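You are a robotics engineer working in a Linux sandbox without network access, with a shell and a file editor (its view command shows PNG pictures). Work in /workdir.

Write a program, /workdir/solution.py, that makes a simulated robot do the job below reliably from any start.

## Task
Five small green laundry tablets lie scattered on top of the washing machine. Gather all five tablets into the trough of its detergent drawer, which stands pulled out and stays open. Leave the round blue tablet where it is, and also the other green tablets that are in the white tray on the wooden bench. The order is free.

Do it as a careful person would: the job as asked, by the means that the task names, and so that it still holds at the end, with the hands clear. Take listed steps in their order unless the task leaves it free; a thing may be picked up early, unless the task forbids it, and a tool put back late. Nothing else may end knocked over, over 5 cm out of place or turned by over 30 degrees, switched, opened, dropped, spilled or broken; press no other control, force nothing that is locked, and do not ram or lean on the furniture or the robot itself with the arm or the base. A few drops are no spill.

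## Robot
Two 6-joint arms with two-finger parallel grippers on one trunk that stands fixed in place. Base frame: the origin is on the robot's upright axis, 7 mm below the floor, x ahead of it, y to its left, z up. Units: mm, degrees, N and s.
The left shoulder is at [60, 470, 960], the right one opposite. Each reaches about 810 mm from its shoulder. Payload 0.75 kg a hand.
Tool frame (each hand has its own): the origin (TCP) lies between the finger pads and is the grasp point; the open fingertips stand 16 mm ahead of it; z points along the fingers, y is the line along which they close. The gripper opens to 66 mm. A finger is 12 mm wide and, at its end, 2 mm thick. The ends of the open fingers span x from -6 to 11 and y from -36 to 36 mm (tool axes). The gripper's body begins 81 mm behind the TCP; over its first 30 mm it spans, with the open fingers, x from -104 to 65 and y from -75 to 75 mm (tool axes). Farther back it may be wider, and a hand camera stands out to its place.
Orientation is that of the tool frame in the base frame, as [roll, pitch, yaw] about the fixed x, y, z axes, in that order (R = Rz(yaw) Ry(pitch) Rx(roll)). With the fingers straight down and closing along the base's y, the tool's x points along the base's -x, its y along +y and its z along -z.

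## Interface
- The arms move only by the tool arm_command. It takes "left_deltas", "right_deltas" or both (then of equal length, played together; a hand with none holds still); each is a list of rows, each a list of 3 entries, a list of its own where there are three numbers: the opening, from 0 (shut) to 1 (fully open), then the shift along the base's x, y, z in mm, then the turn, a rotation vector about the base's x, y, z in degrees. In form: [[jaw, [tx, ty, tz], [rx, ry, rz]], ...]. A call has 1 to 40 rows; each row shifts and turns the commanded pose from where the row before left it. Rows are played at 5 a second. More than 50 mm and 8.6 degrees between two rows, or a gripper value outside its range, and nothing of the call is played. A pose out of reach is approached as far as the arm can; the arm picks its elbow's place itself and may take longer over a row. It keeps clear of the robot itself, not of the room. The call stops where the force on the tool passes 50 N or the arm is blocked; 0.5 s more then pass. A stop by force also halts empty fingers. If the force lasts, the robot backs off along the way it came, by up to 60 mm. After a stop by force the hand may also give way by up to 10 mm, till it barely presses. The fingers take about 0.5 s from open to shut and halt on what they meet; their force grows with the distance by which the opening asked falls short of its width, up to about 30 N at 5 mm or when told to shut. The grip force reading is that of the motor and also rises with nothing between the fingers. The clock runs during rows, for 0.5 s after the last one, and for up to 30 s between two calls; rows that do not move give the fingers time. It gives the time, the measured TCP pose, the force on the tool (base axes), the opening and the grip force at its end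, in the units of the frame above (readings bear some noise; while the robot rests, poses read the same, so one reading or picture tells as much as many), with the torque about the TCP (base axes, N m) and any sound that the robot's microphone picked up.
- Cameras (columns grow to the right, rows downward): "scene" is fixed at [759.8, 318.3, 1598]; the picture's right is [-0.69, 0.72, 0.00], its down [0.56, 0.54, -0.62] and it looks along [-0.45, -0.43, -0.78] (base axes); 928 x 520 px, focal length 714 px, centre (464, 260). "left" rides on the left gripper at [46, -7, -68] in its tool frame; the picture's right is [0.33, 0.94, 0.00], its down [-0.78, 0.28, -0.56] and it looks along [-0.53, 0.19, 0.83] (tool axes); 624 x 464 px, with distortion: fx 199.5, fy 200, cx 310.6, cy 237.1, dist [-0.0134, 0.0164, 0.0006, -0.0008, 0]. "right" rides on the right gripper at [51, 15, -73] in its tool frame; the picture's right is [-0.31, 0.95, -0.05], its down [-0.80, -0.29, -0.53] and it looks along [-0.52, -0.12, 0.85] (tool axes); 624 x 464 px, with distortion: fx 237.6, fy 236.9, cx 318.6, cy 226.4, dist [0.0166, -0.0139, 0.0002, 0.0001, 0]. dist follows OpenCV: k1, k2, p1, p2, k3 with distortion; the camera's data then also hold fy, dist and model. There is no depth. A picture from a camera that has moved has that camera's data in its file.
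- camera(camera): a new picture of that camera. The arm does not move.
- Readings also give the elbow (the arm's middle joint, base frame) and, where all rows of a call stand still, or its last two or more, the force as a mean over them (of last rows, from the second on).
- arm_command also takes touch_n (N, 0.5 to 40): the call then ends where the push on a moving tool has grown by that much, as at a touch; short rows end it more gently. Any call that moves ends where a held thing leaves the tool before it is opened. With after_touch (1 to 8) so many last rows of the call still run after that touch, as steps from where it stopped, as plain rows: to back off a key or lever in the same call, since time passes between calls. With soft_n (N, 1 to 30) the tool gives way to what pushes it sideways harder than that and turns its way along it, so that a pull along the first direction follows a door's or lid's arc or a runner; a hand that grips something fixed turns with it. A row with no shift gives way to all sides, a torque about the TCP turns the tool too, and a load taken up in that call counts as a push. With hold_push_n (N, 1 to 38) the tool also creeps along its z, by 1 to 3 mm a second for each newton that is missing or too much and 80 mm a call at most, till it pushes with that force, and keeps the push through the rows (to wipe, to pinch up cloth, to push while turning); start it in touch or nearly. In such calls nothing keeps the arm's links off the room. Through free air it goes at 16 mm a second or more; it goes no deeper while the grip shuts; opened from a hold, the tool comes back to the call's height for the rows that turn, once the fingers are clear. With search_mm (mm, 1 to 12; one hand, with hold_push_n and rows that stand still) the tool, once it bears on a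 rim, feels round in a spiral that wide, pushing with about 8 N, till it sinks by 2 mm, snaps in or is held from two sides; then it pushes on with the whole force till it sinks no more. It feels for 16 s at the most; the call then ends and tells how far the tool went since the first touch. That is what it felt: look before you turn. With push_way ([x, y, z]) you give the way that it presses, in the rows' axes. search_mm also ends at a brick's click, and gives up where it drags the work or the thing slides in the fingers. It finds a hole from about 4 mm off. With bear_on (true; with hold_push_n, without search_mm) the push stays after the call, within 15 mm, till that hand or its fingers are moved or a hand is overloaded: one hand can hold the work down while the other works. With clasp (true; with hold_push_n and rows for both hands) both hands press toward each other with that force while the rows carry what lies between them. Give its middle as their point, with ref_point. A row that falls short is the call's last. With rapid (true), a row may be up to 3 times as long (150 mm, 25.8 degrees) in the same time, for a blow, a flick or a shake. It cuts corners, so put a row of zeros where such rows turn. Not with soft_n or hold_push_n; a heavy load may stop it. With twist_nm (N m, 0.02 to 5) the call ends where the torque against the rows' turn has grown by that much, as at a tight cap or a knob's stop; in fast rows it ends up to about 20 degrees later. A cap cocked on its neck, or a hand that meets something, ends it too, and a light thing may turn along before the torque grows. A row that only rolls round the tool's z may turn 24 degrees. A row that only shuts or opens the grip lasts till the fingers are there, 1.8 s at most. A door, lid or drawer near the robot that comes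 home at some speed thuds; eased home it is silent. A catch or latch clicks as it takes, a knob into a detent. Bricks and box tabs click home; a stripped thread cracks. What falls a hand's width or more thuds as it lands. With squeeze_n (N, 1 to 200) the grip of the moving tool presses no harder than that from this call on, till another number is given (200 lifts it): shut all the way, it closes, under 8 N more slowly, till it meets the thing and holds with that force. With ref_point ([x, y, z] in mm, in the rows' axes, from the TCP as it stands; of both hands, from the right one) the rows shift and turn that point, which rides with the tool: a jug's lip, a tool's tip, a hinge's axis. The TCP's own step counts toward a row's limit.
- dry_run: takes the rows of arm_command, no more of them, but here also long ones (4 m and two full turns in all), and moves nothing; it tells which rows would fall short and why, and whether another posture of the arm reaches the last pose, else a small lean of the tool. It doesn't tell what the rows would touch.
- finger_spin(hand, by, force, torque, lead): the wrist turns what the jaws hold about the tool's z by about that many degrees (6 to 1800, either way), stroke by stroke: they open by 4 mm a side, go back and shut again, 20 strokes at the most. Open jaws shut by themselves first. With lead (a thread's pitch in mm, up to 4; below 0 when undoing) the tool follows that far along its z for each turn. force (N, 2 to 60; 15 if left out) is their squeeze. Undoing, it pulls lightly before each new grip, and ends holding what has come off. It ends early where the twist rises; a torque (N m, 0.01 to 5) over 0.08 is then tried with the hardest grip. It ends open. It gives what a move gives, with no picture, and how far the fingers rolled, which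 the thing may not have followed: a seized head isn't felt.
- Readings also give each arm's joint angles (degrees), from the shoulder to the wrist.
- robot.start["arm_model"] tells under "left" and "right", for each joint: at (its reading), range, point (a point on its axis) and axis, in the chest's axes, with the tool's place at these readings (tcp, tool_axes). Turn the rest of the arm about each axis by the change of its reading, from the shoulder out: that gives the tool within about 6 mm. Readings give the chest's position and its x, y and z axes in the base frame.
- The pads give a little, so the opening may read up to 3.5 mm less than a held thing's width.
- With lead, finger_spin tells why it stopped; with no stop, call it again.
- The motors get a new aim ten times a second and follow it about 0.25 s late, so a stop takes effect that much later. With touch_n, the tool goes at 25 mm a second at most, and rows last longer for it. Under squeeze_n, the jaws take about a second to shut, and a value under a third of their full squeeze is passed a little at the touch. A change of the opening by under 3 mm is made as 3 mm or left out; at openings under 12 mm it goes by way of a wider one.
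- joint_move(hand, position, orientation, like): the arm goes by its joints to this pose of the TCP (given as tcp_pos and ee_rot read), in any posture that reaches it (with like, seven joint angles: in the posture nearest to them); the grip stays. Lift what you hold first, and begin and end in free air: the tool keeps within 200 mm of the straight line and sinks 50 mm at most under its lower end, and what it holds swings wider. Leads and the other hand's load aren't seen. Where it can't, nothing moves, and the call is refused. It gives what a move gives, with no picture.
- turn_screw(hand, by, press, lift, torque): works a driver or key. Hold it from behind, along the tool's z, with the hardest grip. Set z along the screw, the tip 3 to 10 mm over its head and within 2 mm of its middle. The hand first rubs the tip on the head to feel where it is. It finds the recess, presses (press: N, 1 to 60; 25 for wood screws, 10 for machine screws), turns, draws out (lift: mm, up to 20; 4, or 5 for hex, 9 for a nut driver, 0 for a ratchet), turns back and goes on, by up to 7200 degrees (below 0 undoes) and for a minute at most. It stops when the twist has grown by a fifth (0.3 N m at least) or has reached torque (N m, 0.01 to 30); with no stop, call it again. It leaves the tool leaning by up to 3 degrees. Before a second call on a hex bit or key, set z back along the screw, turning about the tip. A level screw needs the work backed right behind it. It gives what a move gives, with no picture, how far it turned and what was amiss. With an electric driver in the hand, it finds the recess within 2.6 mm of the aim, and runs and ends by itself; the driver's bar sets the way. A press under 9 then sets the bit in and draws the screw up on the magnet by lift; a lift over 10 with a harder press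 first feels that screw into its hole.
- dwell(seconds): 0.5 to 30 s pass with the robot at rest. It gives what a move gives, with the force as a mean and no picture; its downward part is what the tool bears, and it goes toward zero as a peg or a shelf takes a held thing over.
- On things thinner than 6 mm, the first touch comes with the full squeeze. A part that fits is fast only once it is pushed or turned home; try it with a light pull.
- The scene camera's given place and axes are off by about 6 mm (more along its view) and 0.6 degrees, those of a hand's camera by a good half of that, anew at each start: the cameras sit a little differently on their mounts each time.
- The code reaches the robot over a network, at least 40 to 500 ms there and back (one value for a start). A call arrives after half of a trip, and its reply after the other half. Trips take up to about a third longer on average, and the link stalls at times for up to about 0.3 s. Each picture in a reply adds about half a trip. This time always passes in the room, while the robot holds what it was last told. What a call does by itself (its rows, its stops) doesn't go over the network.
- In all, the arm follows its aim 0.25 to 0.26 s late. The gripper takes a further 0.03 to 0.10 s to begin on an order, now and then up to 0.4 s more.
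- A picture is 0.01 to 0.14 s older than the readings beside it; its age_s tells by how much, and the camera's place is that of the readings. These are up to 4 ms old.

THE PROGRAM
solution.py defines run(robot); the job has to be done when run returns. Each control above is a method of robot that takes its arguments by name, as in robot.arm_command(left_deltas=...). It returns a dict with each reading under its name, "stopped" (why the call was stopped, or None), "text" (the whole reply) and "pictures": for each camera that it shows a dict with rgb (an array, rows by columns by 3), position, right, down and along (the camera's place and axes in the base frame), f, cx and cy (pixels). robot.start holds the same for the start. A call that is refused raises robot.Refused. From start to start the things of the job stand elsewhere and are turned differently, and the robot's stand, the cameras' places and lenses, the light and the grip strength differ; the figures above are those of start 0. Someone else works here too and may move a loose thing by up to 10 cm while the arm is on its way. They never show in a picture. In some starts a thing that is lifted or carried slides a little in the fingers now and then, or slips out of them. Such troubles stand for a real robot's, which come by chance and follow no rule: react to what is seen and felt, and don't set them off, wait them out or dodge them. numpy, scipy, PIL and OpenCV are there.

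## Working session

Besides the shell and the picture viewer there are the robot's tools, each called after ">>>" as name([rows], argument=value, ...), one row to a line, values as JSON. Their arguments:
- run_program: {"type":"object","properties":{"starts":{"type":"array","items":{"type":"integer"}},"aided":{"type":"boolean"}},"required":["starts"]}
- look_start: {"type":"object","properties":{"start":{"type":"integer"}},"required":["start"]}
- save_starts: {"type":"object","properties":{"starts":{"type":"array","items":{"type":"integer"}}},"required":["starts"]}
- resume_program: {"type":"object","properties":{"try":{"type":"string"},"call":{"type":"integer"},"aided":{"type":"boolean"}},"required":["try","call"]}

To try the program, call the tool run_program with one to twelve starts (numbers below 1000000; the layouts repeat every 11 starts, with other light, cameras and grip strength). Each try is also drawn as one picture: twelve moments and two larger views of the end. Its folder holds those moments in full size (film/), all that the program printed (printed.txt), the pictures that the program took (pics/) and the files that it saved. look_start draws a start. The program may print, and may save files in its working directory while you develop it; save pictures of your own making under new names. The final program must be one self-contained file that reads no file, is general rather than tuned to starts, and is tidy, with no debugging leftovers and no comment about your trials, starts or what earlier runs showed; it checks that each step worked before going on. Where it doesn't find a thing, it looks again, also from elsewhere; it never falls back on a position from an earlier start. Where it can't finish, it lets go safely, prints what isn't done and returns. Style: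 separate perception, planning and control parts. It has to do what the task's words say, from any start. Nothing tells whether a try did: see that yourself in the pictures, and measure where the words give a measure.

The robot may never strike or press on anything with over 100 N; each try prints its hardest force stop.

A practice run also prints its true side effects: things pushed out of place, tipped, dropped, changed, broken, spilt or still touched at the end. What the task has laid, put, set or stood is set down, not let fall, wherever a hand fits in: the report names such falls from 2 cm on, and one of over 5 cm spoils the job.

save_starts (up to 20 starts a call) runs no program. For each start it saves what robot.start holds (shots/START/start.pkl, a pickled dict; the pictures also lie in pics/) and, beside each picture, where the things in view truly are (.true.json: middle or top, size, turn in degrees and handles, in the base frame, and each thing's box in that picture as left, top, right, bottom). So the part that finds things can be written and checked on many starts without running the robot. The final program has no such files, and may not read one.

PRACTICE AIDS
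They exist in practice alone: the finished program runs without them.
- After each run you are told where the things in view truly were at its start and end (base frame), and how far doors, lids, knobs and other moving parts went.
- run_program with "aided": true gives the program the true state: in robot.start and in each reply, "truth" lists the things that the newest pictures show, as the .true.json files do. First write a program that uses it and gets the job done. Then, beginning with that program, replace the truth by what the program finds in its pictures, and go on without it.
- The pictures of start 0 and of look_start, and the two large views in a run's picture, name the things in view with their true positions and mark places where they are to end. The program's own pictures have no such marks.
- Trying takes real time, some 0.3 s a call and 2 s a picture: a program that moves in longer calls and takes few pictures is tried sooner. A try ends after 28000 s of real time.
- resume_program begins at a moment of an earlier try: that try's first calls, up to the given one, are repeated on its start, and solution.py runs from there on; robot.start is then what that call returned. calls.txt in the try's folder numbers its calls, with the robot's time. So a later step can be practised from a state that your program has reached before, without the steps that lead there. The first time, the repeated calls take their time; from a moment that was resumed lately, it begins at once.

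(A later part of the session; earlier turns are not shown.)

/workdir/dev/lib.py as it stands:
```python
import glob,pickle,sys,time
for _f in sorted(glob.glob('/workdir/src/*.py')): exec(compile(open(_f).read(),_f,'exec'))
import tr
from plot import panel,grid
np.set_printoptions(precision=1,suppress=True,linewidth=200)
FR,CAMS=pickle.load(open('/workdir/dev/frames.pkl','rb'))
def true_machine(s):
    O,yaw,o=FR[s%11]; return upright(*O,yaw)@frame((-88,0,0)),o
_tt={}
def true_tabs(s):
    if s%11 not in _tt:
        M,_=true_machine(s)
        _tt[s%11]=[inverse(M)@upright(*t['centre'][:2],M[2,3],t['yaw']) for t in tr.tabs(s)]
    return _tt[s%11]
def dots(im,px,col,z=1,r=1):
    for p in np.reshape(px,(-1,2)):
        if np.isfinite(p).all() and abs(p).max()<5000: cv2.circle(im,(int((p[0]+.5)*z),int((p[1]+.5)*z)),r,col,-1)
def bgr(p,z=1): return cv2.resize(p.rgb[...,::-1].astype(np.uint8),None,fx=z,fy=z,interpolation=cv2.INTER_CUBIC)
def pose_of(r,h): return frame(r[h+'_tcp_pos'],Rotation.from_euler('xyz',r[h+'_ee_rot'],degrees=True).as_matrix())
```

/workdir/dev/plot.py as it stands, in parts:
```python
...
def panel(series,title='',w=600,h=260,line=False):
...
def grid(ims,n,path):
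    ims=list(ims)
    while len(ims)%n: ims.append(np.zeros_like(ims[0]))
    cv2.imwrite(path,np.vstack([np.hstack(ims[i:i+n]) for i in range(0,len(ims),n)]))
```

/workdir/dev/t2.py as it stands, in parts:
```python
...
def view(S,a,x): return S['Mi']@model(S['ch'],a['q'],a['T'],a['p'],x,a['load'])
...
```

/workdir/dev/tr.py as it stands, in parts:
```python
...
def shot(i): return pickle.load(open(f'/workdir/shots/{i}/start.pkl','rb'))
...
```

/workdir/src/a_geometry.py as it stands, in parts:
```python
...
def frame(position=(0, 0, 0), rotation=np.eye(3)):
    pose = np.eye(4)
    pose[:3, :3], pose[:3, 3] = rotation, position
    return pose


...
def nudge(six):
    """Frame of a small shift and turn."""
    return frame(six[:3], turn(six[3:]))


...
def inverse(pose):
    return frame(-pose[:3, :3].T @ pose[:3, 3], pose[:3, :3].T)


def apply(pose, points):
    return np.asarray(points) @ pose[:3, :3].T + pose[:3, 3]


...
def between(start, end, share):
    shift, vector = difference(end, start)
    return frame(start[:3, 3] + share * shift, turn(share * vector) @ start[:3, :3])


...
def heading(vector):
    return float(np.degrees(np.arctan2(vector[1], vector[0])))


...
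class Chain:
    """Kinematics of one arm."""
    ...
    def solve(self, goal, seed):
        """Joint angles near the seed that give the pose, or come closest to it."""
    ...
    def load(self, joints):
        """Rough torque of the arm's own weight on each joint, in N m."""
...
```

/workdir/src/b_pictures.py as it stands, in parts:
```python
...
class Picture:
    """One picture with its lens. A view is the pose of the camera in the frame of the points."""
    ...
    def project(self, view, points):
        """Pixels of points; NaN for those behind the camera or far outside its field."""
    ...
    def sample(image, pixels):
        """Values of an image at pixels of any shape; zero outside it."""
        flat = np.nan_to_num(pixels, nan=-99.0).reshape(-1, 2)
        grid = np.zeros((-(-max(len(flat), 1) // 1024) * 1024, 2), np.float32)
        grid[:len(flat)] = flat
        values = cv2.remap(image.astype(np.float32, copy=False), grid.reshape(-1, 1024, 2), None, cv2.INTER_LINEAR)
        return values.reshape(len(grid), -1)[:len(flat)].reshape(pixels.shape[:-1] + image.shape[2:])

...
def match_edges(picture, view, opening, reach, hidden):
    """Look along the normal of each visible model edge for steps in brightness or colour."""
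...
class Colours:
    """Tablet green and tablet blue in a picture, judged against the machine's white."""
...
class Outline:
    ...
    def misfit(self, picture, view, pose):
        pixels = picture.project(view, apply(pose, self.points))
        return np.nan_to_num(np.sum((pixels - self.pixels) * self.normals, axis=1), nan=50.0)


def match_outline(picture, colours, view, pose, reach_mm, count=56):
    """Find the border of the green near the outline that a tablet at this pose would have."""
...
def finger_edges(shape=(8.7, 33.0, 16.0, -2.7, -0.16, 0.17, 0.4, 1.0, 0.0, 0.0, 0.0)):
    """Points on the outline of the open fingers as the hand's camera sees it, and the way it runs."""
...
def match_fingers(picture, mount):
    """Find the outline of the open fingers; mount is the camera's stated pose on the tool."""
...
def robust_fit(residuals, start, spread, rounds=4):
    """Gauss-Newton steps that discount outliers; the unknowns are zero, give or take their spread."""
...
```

```bash
cd /workdir && cat dev/t2.py dev/plot.py dev/t4.py; cat shots/0/pics/000_scene.true.json | head -c 2500
```

```text
import lib
from lib import *
D=pickle.load(open('fit1.pkl','rb'))
PRI=np.r_[[1]*6,[.15]*6,[4]*3,[1.]*3,[6]*3,[3]*3]
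_c={}
def model(ch,q,T,p,x,load):
    if id(p) not in _c: _c[id(p)]=ch.links(q)
    pose,pts,ax=_c[id(p)]
    dq=x[:6]+x[6:12]*load
    w=dq@ax+x[21:24]; d=np.radians(dq)@np.cross(ax,pose[:3,3]-pts)+x[18:21]
    return frame(T[:3,3]+d,turn(w)@T[:3,:3])@nudge(x[12:18])@inverse(T)@p.stated
sets=[]
for s in D:
    st,log=pickle.load(open(f'../runs/006_start{s}/log.pkl','rb')); M,o=true_machine(s)
    for H in HANDS:
        ch=Chain(st,H);V=[]
        for k,h,v,T,Tt,g in D[s]:
            if h!=H: continue
            r=log[k][3];p=Picture(r['pictures'][h]);q=ch.solve(T,np.array(r[h+'_joint angles'])[ch.JOINTS])
            V.append(dict(k=k,p=p,q=q,T=T,v=v,load=ch.load(q),col=Colours(p,v),hid=cv2.dilate(p.dark.astype(np.float32),np.ones((9,9)))))
        Mi=inverse(M)
        def res(x): return np.concatenate([(np.concatenate(difference(Mi@model(ch,a['q'],a['T'],a['p'],x,a['load']),a['v']))/[2,2,2,.4,.4,.4]) for a in V])
        x=robust_fit(res,np.zeros(len(PRI)),PRI,10)
        sets.append(dict(s=s,H=H,ch=ch,V=V,x=x,Mi=Mi,o=o))
def view(S,a,x): return S['Mi']@model(S['ch'],a['q'],a['T'],a['p'],x,a['load'])
def set_tab(g):
    lib.TABLET=np.array([g[0],g[1],17.]);lib.GREEN_LAYER=g[2];lib.TABLET_BEVEL=g[3];lib.TABLET_HULL=tablet_hull()
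def tabfit(g):
    set_tab(g);E=[];Z=[]
    for S in sets:
        for a in S['V'][::2]:
            v=view(S,a,S['x'])
            for t in true_tabs(S['s']):
                if length(v[:3,3]-t[:3,3])>190: continue
                y=np.zeros(4);ok=True
                for reach in(6,3):
                    u=match_outline(a['p'],a['col'],v,t@upright(*y),reach)
                    if not u or u.share<.85: ok=False;break
                    y=least_squares(lambda y:soften(u.misfit(a['p'],v,t@upright(*y))),y,2)
                if ok: E.append(np.std(u.misfit(a['p'],v,t@upright(*y))));Z.append(y[2])
    return len(E),np.round([np.median(E),np.median(Z),np.std(Z)],3).tolist()
if __name__=='__main__':
    for g in [(36,28,9,2),(36,28,8,2),(36,28,7,2),(36,28,6,2),(36,28,5,2),(36,28,7,3),(36,28,6,3),(36,28,8,3),(36,28,7,1.5),(35,27,7,2),(34,26,7,2),(34,26,6,2)]: print(g,tabfit(g))
    a=sets[0]['V']; ims=[]
    for S in sets:
      best=None
      for a in S['V']:
        v=view(S,a,S['x'])
        for t in true_tabs(S['s']):
            px=a['p'].project(v,t[:3,3]+UP*10); d=length(v[:3,3]-t[:3,3])
            if a['p'].holds(px,60) and (v[2,3]/d)<.75 and a['col'].green[int(px[1]),int(px[0])] and (best is None or d<best[0]): best=(d,a,px)
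      ims.append(cv2.resize(cv2.getRectSubPix(bgr(best[1]['p']),(110,110),tuple(map(float,best[2]))),(440,440),interpolation=cv2.INTER_CUBIC))
    grid(ims,4,'/tmp/p.png')
import cv2,numpy as np
def panel(series,title='',w=600,h=260,line=False):
    im=np.full((h,w,3),255,np.uint8)
    X=np.concatenate([np.ravel(s[0]) for s in series]);Y=np.concatenate([np.ravel(s[1]) for s in series])
    x0,x1,y0,y1=X.min(),X.max()+1e-9,Y.min(),Y.max()+1e-9
    f=lambda x,y:(int(50+(x-x0)/(x1-x0)*(w-65)),int(h-22-(y-y0)/(y1-y0)*(h-42)))
    for t in np.linspace(0,1,5):
        y=y0+t*(y1-y0);x=x0+t*(x1-x0)
        cv2.line(im,f(x0,y),f(x1,y),(220,)*3);cv2.putText(im,f'{y:.2f}',(0,f(x0,y)[1]+4),0,.4,0)
        cv2.line(im,f(x,y0),f(x,y1),(220,)*3);cv2.putText(im,f'{x:.1f}',(f(x,y0)[0]-20,h-5),0,.4,0)
    C=[(255,0,0),(0,0,255),(0,160,0),(0,150,255),(200,0,200),(150,150,0),(0,0,0),(128,128,128)]
    for k,s in enumerate(series):
        P=[f(*p) for p in zip(s[0],s[1])]
        for p in P: cv2.circle(im,p,2,C[k%8],-1)
        if line and P: cv2.polylines(im,[np.array(P)],False,C[k%8])
    cv2.putText(im,title,(60,14),0,.5,0)
    return im
def grid(ims,n,path):
    ims=list(ims)
    while len(ims)%n: ims.append(np.zeros_like(ims[0]))
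    cv2.imwrite(path,np.vstack([np.hstack(ims[i:i+n]) for i in range(0,len(ims),n)]))
from lib import *
import lib
V=[]
for s in range(60):
    st=tr.shot(s)
    for h in HANDS:
        p=Picture(st['pictures'][h]);V.append((p,inverse(pose_of(st,h))@p.stated))
g0=np.array(finger_edges.__defaults__[0]);g=g0.copy()
SP=np.array([2.5,2.5,4,.25,.25,.25])
for it in range(4):
    finger_edges.__defaults__=(g,);P=finger_edges()[0]
    H=np.diag(1/np.array([1,.003,.003,1,1,1,1,.3,1,1,.1])**2);b=H@(g-g0);X=[];RR=[[],[]];R=[]
    for p,v in V:
        u=match_fingers(p,v)
        if not u: continue
        idx=[length(P-q).argmin() for q in u.points]
        x=robust_fit(lambda x:u.misfit(p,v@nudge(x),np.eye(4))/1,np.zeros(6),SP,8);X.append(x)
        r,J=jacobian_of(lambda y:Outline(finger_edges(y[6:])[0][idx],u.pixels,u.normals,1).misfit(p,v@nudge(y[:6]),np.eye(4)),np.r_[x,g]);R.append(r.std());RR[int(v[1,3]>0)].append(r) if len(r)==48 else 0
        J=J*trust(r)[:,None];r=r*trust(r);A=J.T@J;A[:6,:6]+=np.diag(1/SP**2);c=J.T@r;c[:6]+=x/SP**2
        K=A[6:,:6]@np.linalg.inv(A[:6,:6]);H=H+A[6:,6:]-K@A[:6,6:];b=b+c[6:]-K@c[:6]
    g=g-np.linalg.solve(H,b);print(len(X),g.round(3).tolist(),np.median(R).round(2),np.max(R).round(2),np.mean(X,0),np.std(X,0).round(2).tolist(),np.abs(X).max(0))
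print(np.mean(RR[0],0));print(np.mean(RR[1],0))
{"time_s": 0.0, "things": [{"name": "laundry tablet", "centre": [485.0, 171.0, 877.0], "size": [36.0, 28.0, 17.0], "yaw": 57.0, "tilt": 0, "foot_top_z": [869.0, 886.0], "box": [528, 461, 563, 503]}, {"name": "inside of the detergent drawer", "top": [319.0, 103.0, 770.0], "size": [140.0, 130.0], "yaw": -83.0}, {"name": "laundry tablet", "centre": [553.0, 75.0, 877.0], "size": [36.0, 28.0, 17.0], "yaw": 39.0, "tilt": 0, "foot_top_z": [869.0, 886.0], "box": [419, 446, 449, 485]}, {"name": "laundry tablet", "centre": [541.0, -18.0, 877.0], "size": [36.0, 28.0, 17.0], "yaw": 46.0, "tilt": 0, "foot_top_z": [869.0, 886.0], "box": [371, 385, 397, 420]}, {"name": "laundry tablet", "centre": [507.0, -163.0, 877.0], "size": [36.0, 28.0, 17.0], "yaw": 132.0, "tilt": 0, "foot_top_z": [869.0, 886.0], "box": [310, 299, 343, 324]}, {"name": "laundry tablet", "centre": [646.0, -106.0, 877.0], "size": [36.0, 28.0, 17.0], "yaw": -40.0, "tilt": 0, "foot_top_z": [869.0, 886.0], "box": [241, 399, 278, 429]}, {"name": "detergent drawer", "centre": [315.0, 103.0, 799.0], "handles": [[208.0, 91.0, 771.0]], "moves": "slides", "axis": [-0.99, -0.11, 0.0], "now": 178.1, "shut_open": [0.0, 200.0], "box": [495, 260, 706, 453]}, {"name": "washing machine programme dial", "centre": [399.0, -71.0, 810.0], "handles": [[397.0, -72.0, 810.0]], "moves": "turns", "axis": [0.99, 0.11, 0.0], "pivot": [410.0, -70.0, 810.0], "now": 0.0, "shut_open": [0.0, 250.0], "box": [433, 314, 460, 333]}, {"name": "cistern tablet", "centre": [614.0, 44.0, 878.0], "size": [40.0, 40.0, 18.0], "yaw": -83.0, "tilt": 0, "foot_top_z": [869.0, 887.0], "box": [351, 465, 391, 506]}, {"name": "sponge", "centre": [388.0, -504.0, 923.0], "corners": [[438.0, -522.0, 910.0], [385.0, -450.0,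 910.0], [337.0, -485.0, 910.0], [390.0, -558.0, 936.0]], "top_z": 939.0, "box": [199, 90, 277, 138]}]}
```

View /workdir/start0/pics/000_scene.png

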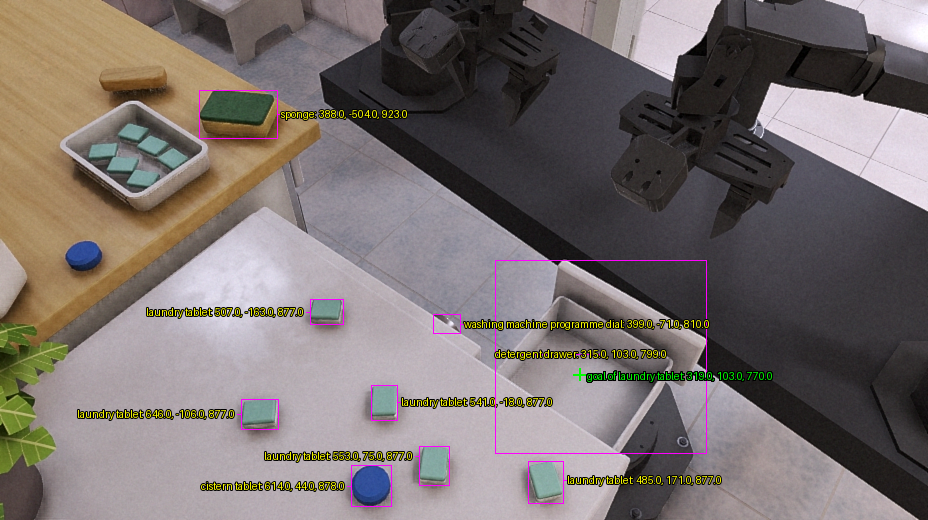

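```bash
cd /workdir/dev && cat > m1.py <<'E'
from lib import *
ims=[]
for s in range(12):
    p=Picture(tr.shot(s)['pictures']['scene']); im=bgr(p,.55); cv2.putText(im,str(s),(5,20),0,.7,(0,0,255),2); ims.append(im)
grid(ims,3,'/tmp/p.png')
for s in range(11):
    M,o=true_machine(s); print(s,M[:3,3],round(heading(M[:3,0]),1),o,[ (M@t)[:2,3].round().astype(int).tolist() for t in true_tabs(s)])
E
python m1.py
```

```text
0 [408.6 113.1 869.2] 6.6 178.1 [[485, 171], [553, 75], [541, -18], [507, -163], [646, -106]]
1 [435.3  84.3 868.5] -5.3 195.7 [[485, 150], [529, 51], [493, -59], [506, -197], [614, -133]]
2 [391.9 119.  862.5] 0.6 133.9 [[481, 144], [571, -74], [642, -73], [523, -20], [633, -139]]
3 [455.2 148.6 859.5] 2.5 194.0 [[536, 92], [539, 33], [563, -25], [588, -159], [523, 160]]
4 [439.3 156.1 867.5] -2.3 187.0 [[565, 65], [610, -59], [608, -173], [608, -118], [497, -78]]
5 [421.4 127.3 868.5] -0.3 159.3 [[568, 142], [553, -52], [505, -120], [463, -210], [595, -182]]
6 [ 454.1 -333.4  854.2] -38.2 195.1 [[630, -421], [484, -447], [403, -608], [351, -669], [484, -637]]
7 [391.3 -40.4 870.5] 3.7 160.5 [[518, 39], [554, -56], [566, -281], [594, -352], [641, -243]]
8 [422.5 120.4 861.5] 6.4 171.5 [[462, 104], [563, 84], [597, -193], [636, -88], [655, -169]]
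9 [416.6  52.  866.1] -0.7 173.4 [[587, 47], [476, 29], [493, -204], [599, -254], [700, -123]]
10 [427.9 208.1 862.7] 5.4 182.1 [[512, 48], [564, 207], [509, -97], [590, -82], [624, 43]]
```

View /tmp/p.png

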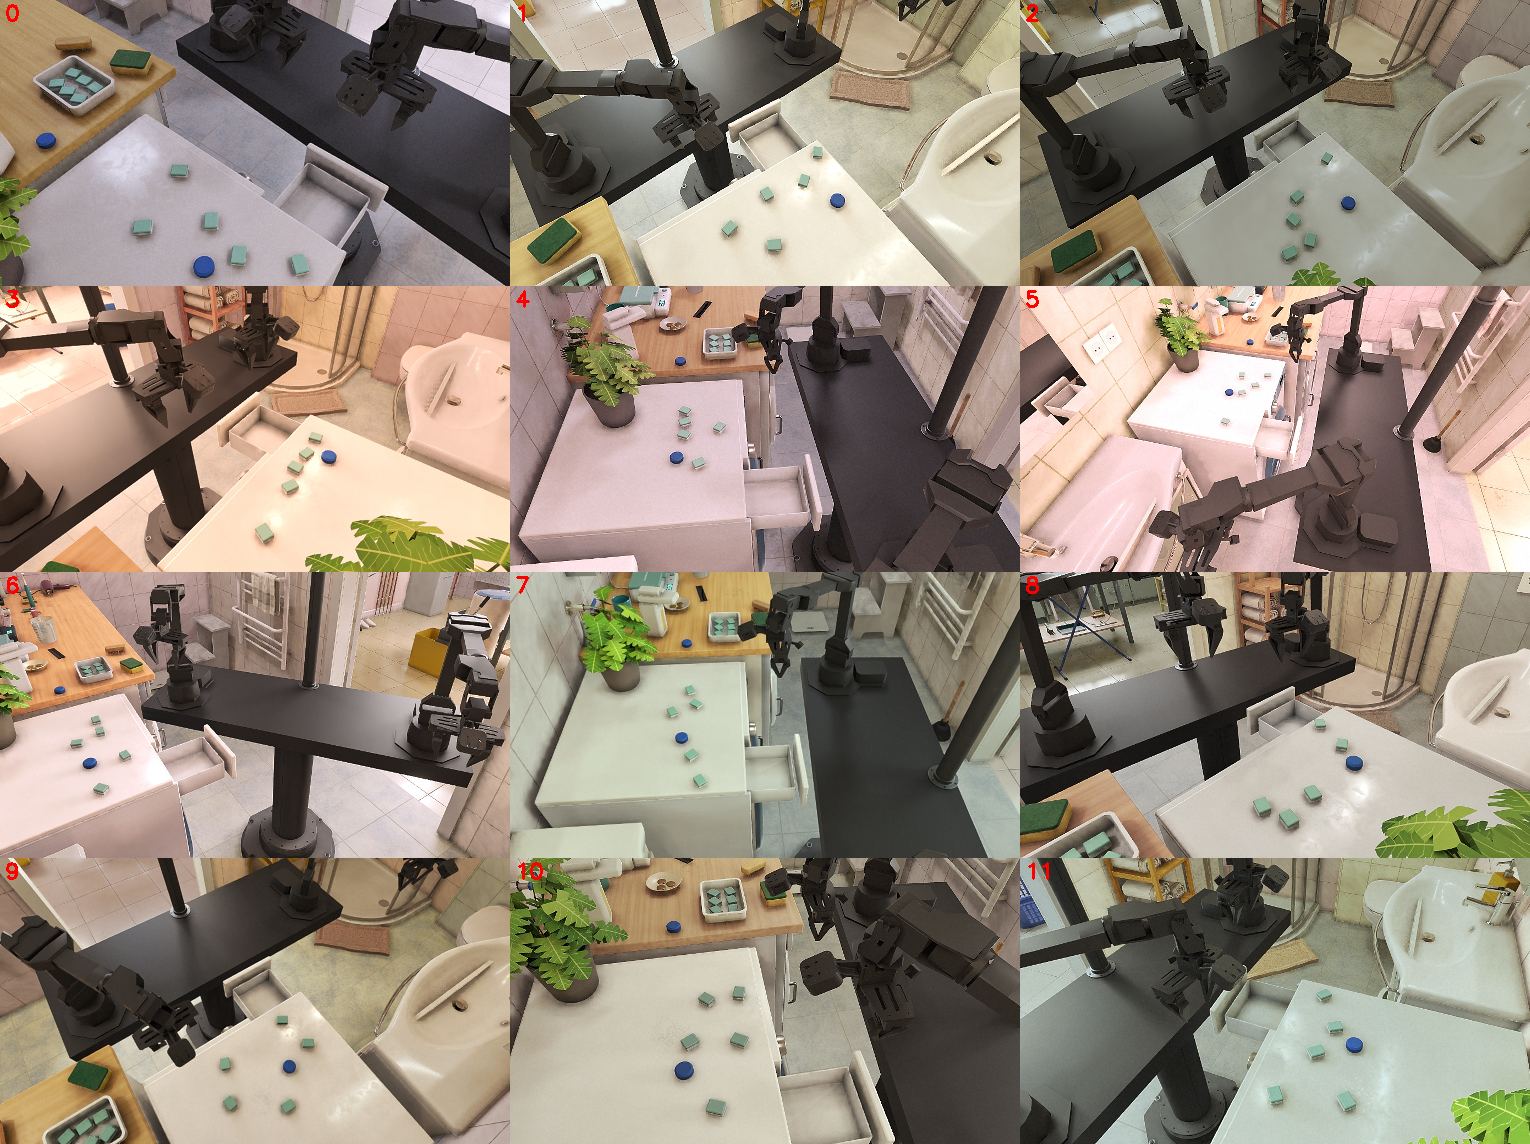

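```bash
cd /workdir/dev && cat > carve.py <<'E'
from t2 import *
X=pickle.load(open('cal.pkl','rb'))
print(type(CAMS), CAMS[0] if not isinstance(CAMS,dict) else list(CAMS.items())[0])
G=np.mgrid[-130:90:2.,-100:101:2.,-190:30:2.]; sh=G.shape[1:]; P=G.reshape(3,-1).T.astype(np.float32)
miss=np.zeros(len(P));n=0
for S,x in zip(sets,X):
    s=S['s'];st,log=pickle.load(open(f'../runs/006_start{s}/log.pkl','rb'));H=S['H'];M,o=true_machine(s)
    p=Picture(log[0][3]['pictures']['scene']);v0=inverse(M)@p.stated;y=np.zeros(6);col=Colours(p,v0);hid=cv2.erode(p.dark.astype(np.float32),np.ones((7,7)))
    for sig in (8,6,4,3,2,1.5,1.2,1):
        v=v0@nudge(y);m=match_edges(p,v,o,int(2.5*sig)+1,hid)
        w=m.weights*np.exp(-m.offsets**2/2/sig**2); tot=w.sum(1); off=(w*m.offsets).sum(1)/(tot+1e-9); wt=np.sqrt(tot/(tot+.15))
        outs=[(t,match_outline(p,col,v,t,sig*2)) for t in true_tabs(s)]; outs=[(t,u) for t,u in outs if u]
        y=robust_fit(lambda y:np.concatenate([(np.nan_to_num(np.sum((p.project(v0@nudge(y),m.edges.at(o))-m.pixels)*m.normals,1))-off)*wt*.5]+[u.misfit(p,v0@nudge(y),t) for t,u in outs])/sig,y,[6,6,10,.6,.6,.6],2)
    print(s,y)
    cam=p.stated@nudge(y)
    for a in S['V']:
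        r=log[a['k']][3]
        if r[H+'_gripper_width']<60: continue
        hp=a['p'];mount=inverse(a['T'])@hp.stated
        if 'mx' not in S:
            lib.finger_edges.__defaults__=((8.48, 33.0, 16.0, -2.08, -0.353, 0.198, 0.451, 1.78, -0.71, 0.096, 0.0),)
            u=match_fingers(hp,mount)
            if not u: continue
            S['mx']=robust_fit(lambda z:u.misfit(hp,mount@nudge(z),np.eye(4)),np.zeros(6),[2.5,2.5,4,.25,.25,.25],8)
        T=M@view(S,a,x)@inverse(mount@nudge(S['mx']))
        sp=Picture(r['pictures']['scene']);act=miss<8
        px=sp.project(cam,apply(T,P[act]));light=sp.brightness>0.62*np.percentile(sp.brightness,85)
        miss[act]+=sp.sample(light,px)>.5;n+=1
print(n)
np.save('miss.npy',miss.reshape(sh))
E
python carve.py && cat > carve2.py <<'E'
import numpy as np,cv2
from plot import grid
m=np.load('miss.npy');ims=[]
for z in (10,0,-10,-20,-30,-40,-46,-52,-58,-64,-70,-76,-82,-88,-94,-100,-110,-120,-140,-160):
    a=m[:,:,(z+190)//2]; im=cv2.resize((np.clip(a/6,0,1)*255).astype(np.uint8),None,fx=3,fy=3,interpolation=0); im=cv2.cvtColor(im,8)
    for x in range(-120,90,20): im[int((x+130)*1.5)+1,::4]=(0,0,255); cv2.putText(im,str(x),(0,int((x+130)*1.5)),0,.35,(255,0,0))
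    for y in range(-80,90,20): im[::4,int((y+100)*1.5)+1]=(0,0,255); cv2.putText(im,str(y),(int((y+100)*1.5)-8,325),0,.35,(255,0,0))
    cv2.putText(im,f'z={z}',(220,20),0,.6,(0,130,0),2);ims.append(im)
grid(ims,5,'/tmp/p.png')
E
python carve2.py
```

```text
<class 'dict'> (0, {'position': array([ 755.9,  315.1, 1598.8]), 'right': array([-0.7,  0.7,  0. ]), 'down': array([ 0.6,  0.5, -0.6]), 'along': array([-0.5, -0.4, -0.8]), 'f': 714.3, 'cx': 464.0, 'cy': 260.0, 'age_s': 0.032, 'rgb': array([[[164, 135,  89],
        [170, 141,  94],
        [167, 138,  91],
        ...,
        [208, 196, 209],
        [211, 200, 210],
        [212, 198, 209]],

       [[174, 146, 102],
        [171, 143,  99],
        [171, 142,  96],
        ...,
        [212, 200, 213],
        [212, 204, 213],
        [212, 203, 213]],

       [[169, 144,  96],
        [168, 141,  96],
        [172, 144,  96],
        ...,
        [213, 201, 215],
        [216, 207, 218],
        [216, 207, 218]],

       ...,

       [[104, 125,  59],
        [106, 126,  61],
        [ 78,  97,  36],
        ...,
        [ 34,  30,  30],
        [ 36,  31,  31],
        [ 32,  28,  28]],

       [[ 73,  98,  33],
        [ 75,  98,  36],
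        [ 73,  93,  37],
        ...,
        [ 32,  28,  26],
        [ 38,  35,  35],
        [ 35,  33,  32]],

       [[ 75,  98,  39],
        [ 75,  97,  40],
        [ 77,  99,  44],
        ...,
        [ 31,  26,  26],
        [ 35,  32,  32],
        [ 37,  34,  36]]], shape=(520, 928, 3), dtype=uint8)})
0 [ -6.  -18.7   6.4  -0.2   0.2  -1.1]
0 [ -6.  -18.7   6.4  -0.2   0.2  -1.1]
8 [-1.8  0.7 -5.5 -0.1 -0.2  0.5]
8 [-1.8  0.7 -5.5 -0.1 -0.2  0.5]
14 [-1.7  4.2 -3.3 -0.1 -0.1  0.2]
14 [-1.7  4.2 -3.3 -0.1 -0.1  0.2]
21 [-3.9  1.2 -3.5 -0.3 -0.1  0.4]
21 [-3.9  1.2 -3.5 -0.3 -0.1  0.4]
176
```

View /tmp/p.png

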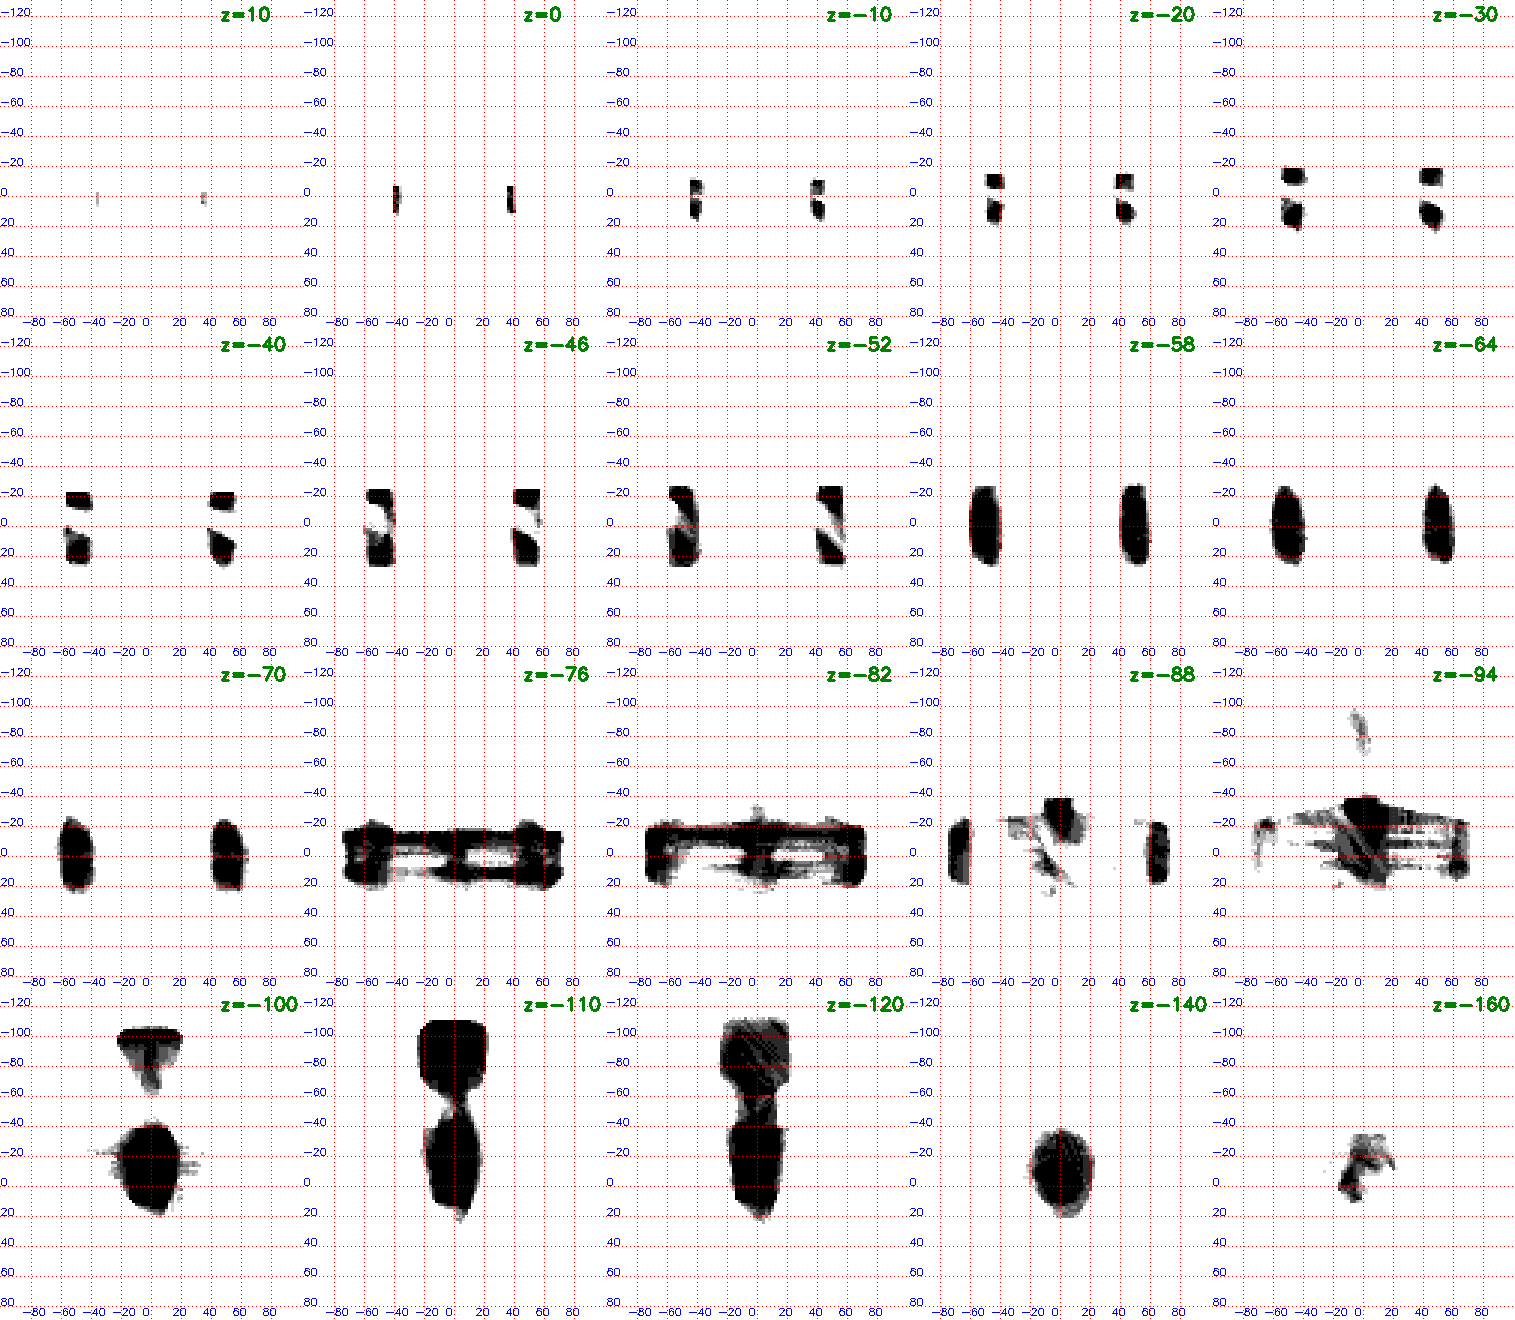

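```bash
cd /workdir/dev && cat > band.py <<'E'
from lib import *
R=[]
for s in (0,8,14,21):
    st,log=pickle.load(open(f'../runs/006_start{s}/log.pkl','rb'))
    for k in range(1,len(log)):
        h,p,Rm,r=log[k]
        if log[k-1][0]!=h: continue
        ch=Chain(st,h);q=ch.solve(pose_of(r,h),np.array(r[h+'_joint angles'])[ch.JOINTS])
        A=frame(*log[k-1][1:3]);B=frame(p,Rm);qc=ch.solve(B,q);q1=ch.solve(between(A,B,.85),qc);q2=ch.solve(between(A,B,.4),q1)
        d=np.where((np.sign(qc-q1)==np.sign(qc-q2))&(abs(qc-q2)>[1,3.5,2,1,1,1]),np.sign(qc-q1),0)
        R.append((s+(h=='left')*100,qc-q,d,ch.load(q),qc-q1))
S,L,D,W,V=map(np.array,zip(*R))
ims=[panel([(W[(S==s)&(D[:,j]!=0),j],L[(S==s)&(D[:,j]!=0),j]) for s in np.unique(S)],f'joint {j}',w=500,h=300) for j in range(6)]
grid(ims,3,'/tmp/p.png')
for j in range(6):
    for d in (1,-1):
        k=D[:,j]==d
        if k.sum()>3:
            A=np.c_[np.ones(k.sum()),W[k,j]];c=np.linalg.solve(A.T@A+np.diag([0,.05]),A.T@L[k,j]);print(j,d,k.sum(),c.round(3).tolist(),(L[k,j]-A@c).std().round(3))
E
python band.py
```

```text
0 1 66 [0.136, 0.0] 0.104
0 -1 73 [-0.167, 0.0] 0.133
1 1 69 [0.517, -0.108] 0.23
1 -1 29 [-0.611, -0.281] 0.19
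2 1 38 [2.429, -0.61] 0.34
2 -1 87 [-1.076, 0.092] 0.427
3 1 67 [0.128, -1.592] 0.221
3 -1 68 [-0.069, -1.449] 0.228
4 1 98 [-0.013, 0.232] 0.302
4 -1 58 [-0.111, -0.858] 0.282
5 1 88 [0.152, -0.096] 0.253
5 -1 104 [-0.31, -0.004] 0.223
```

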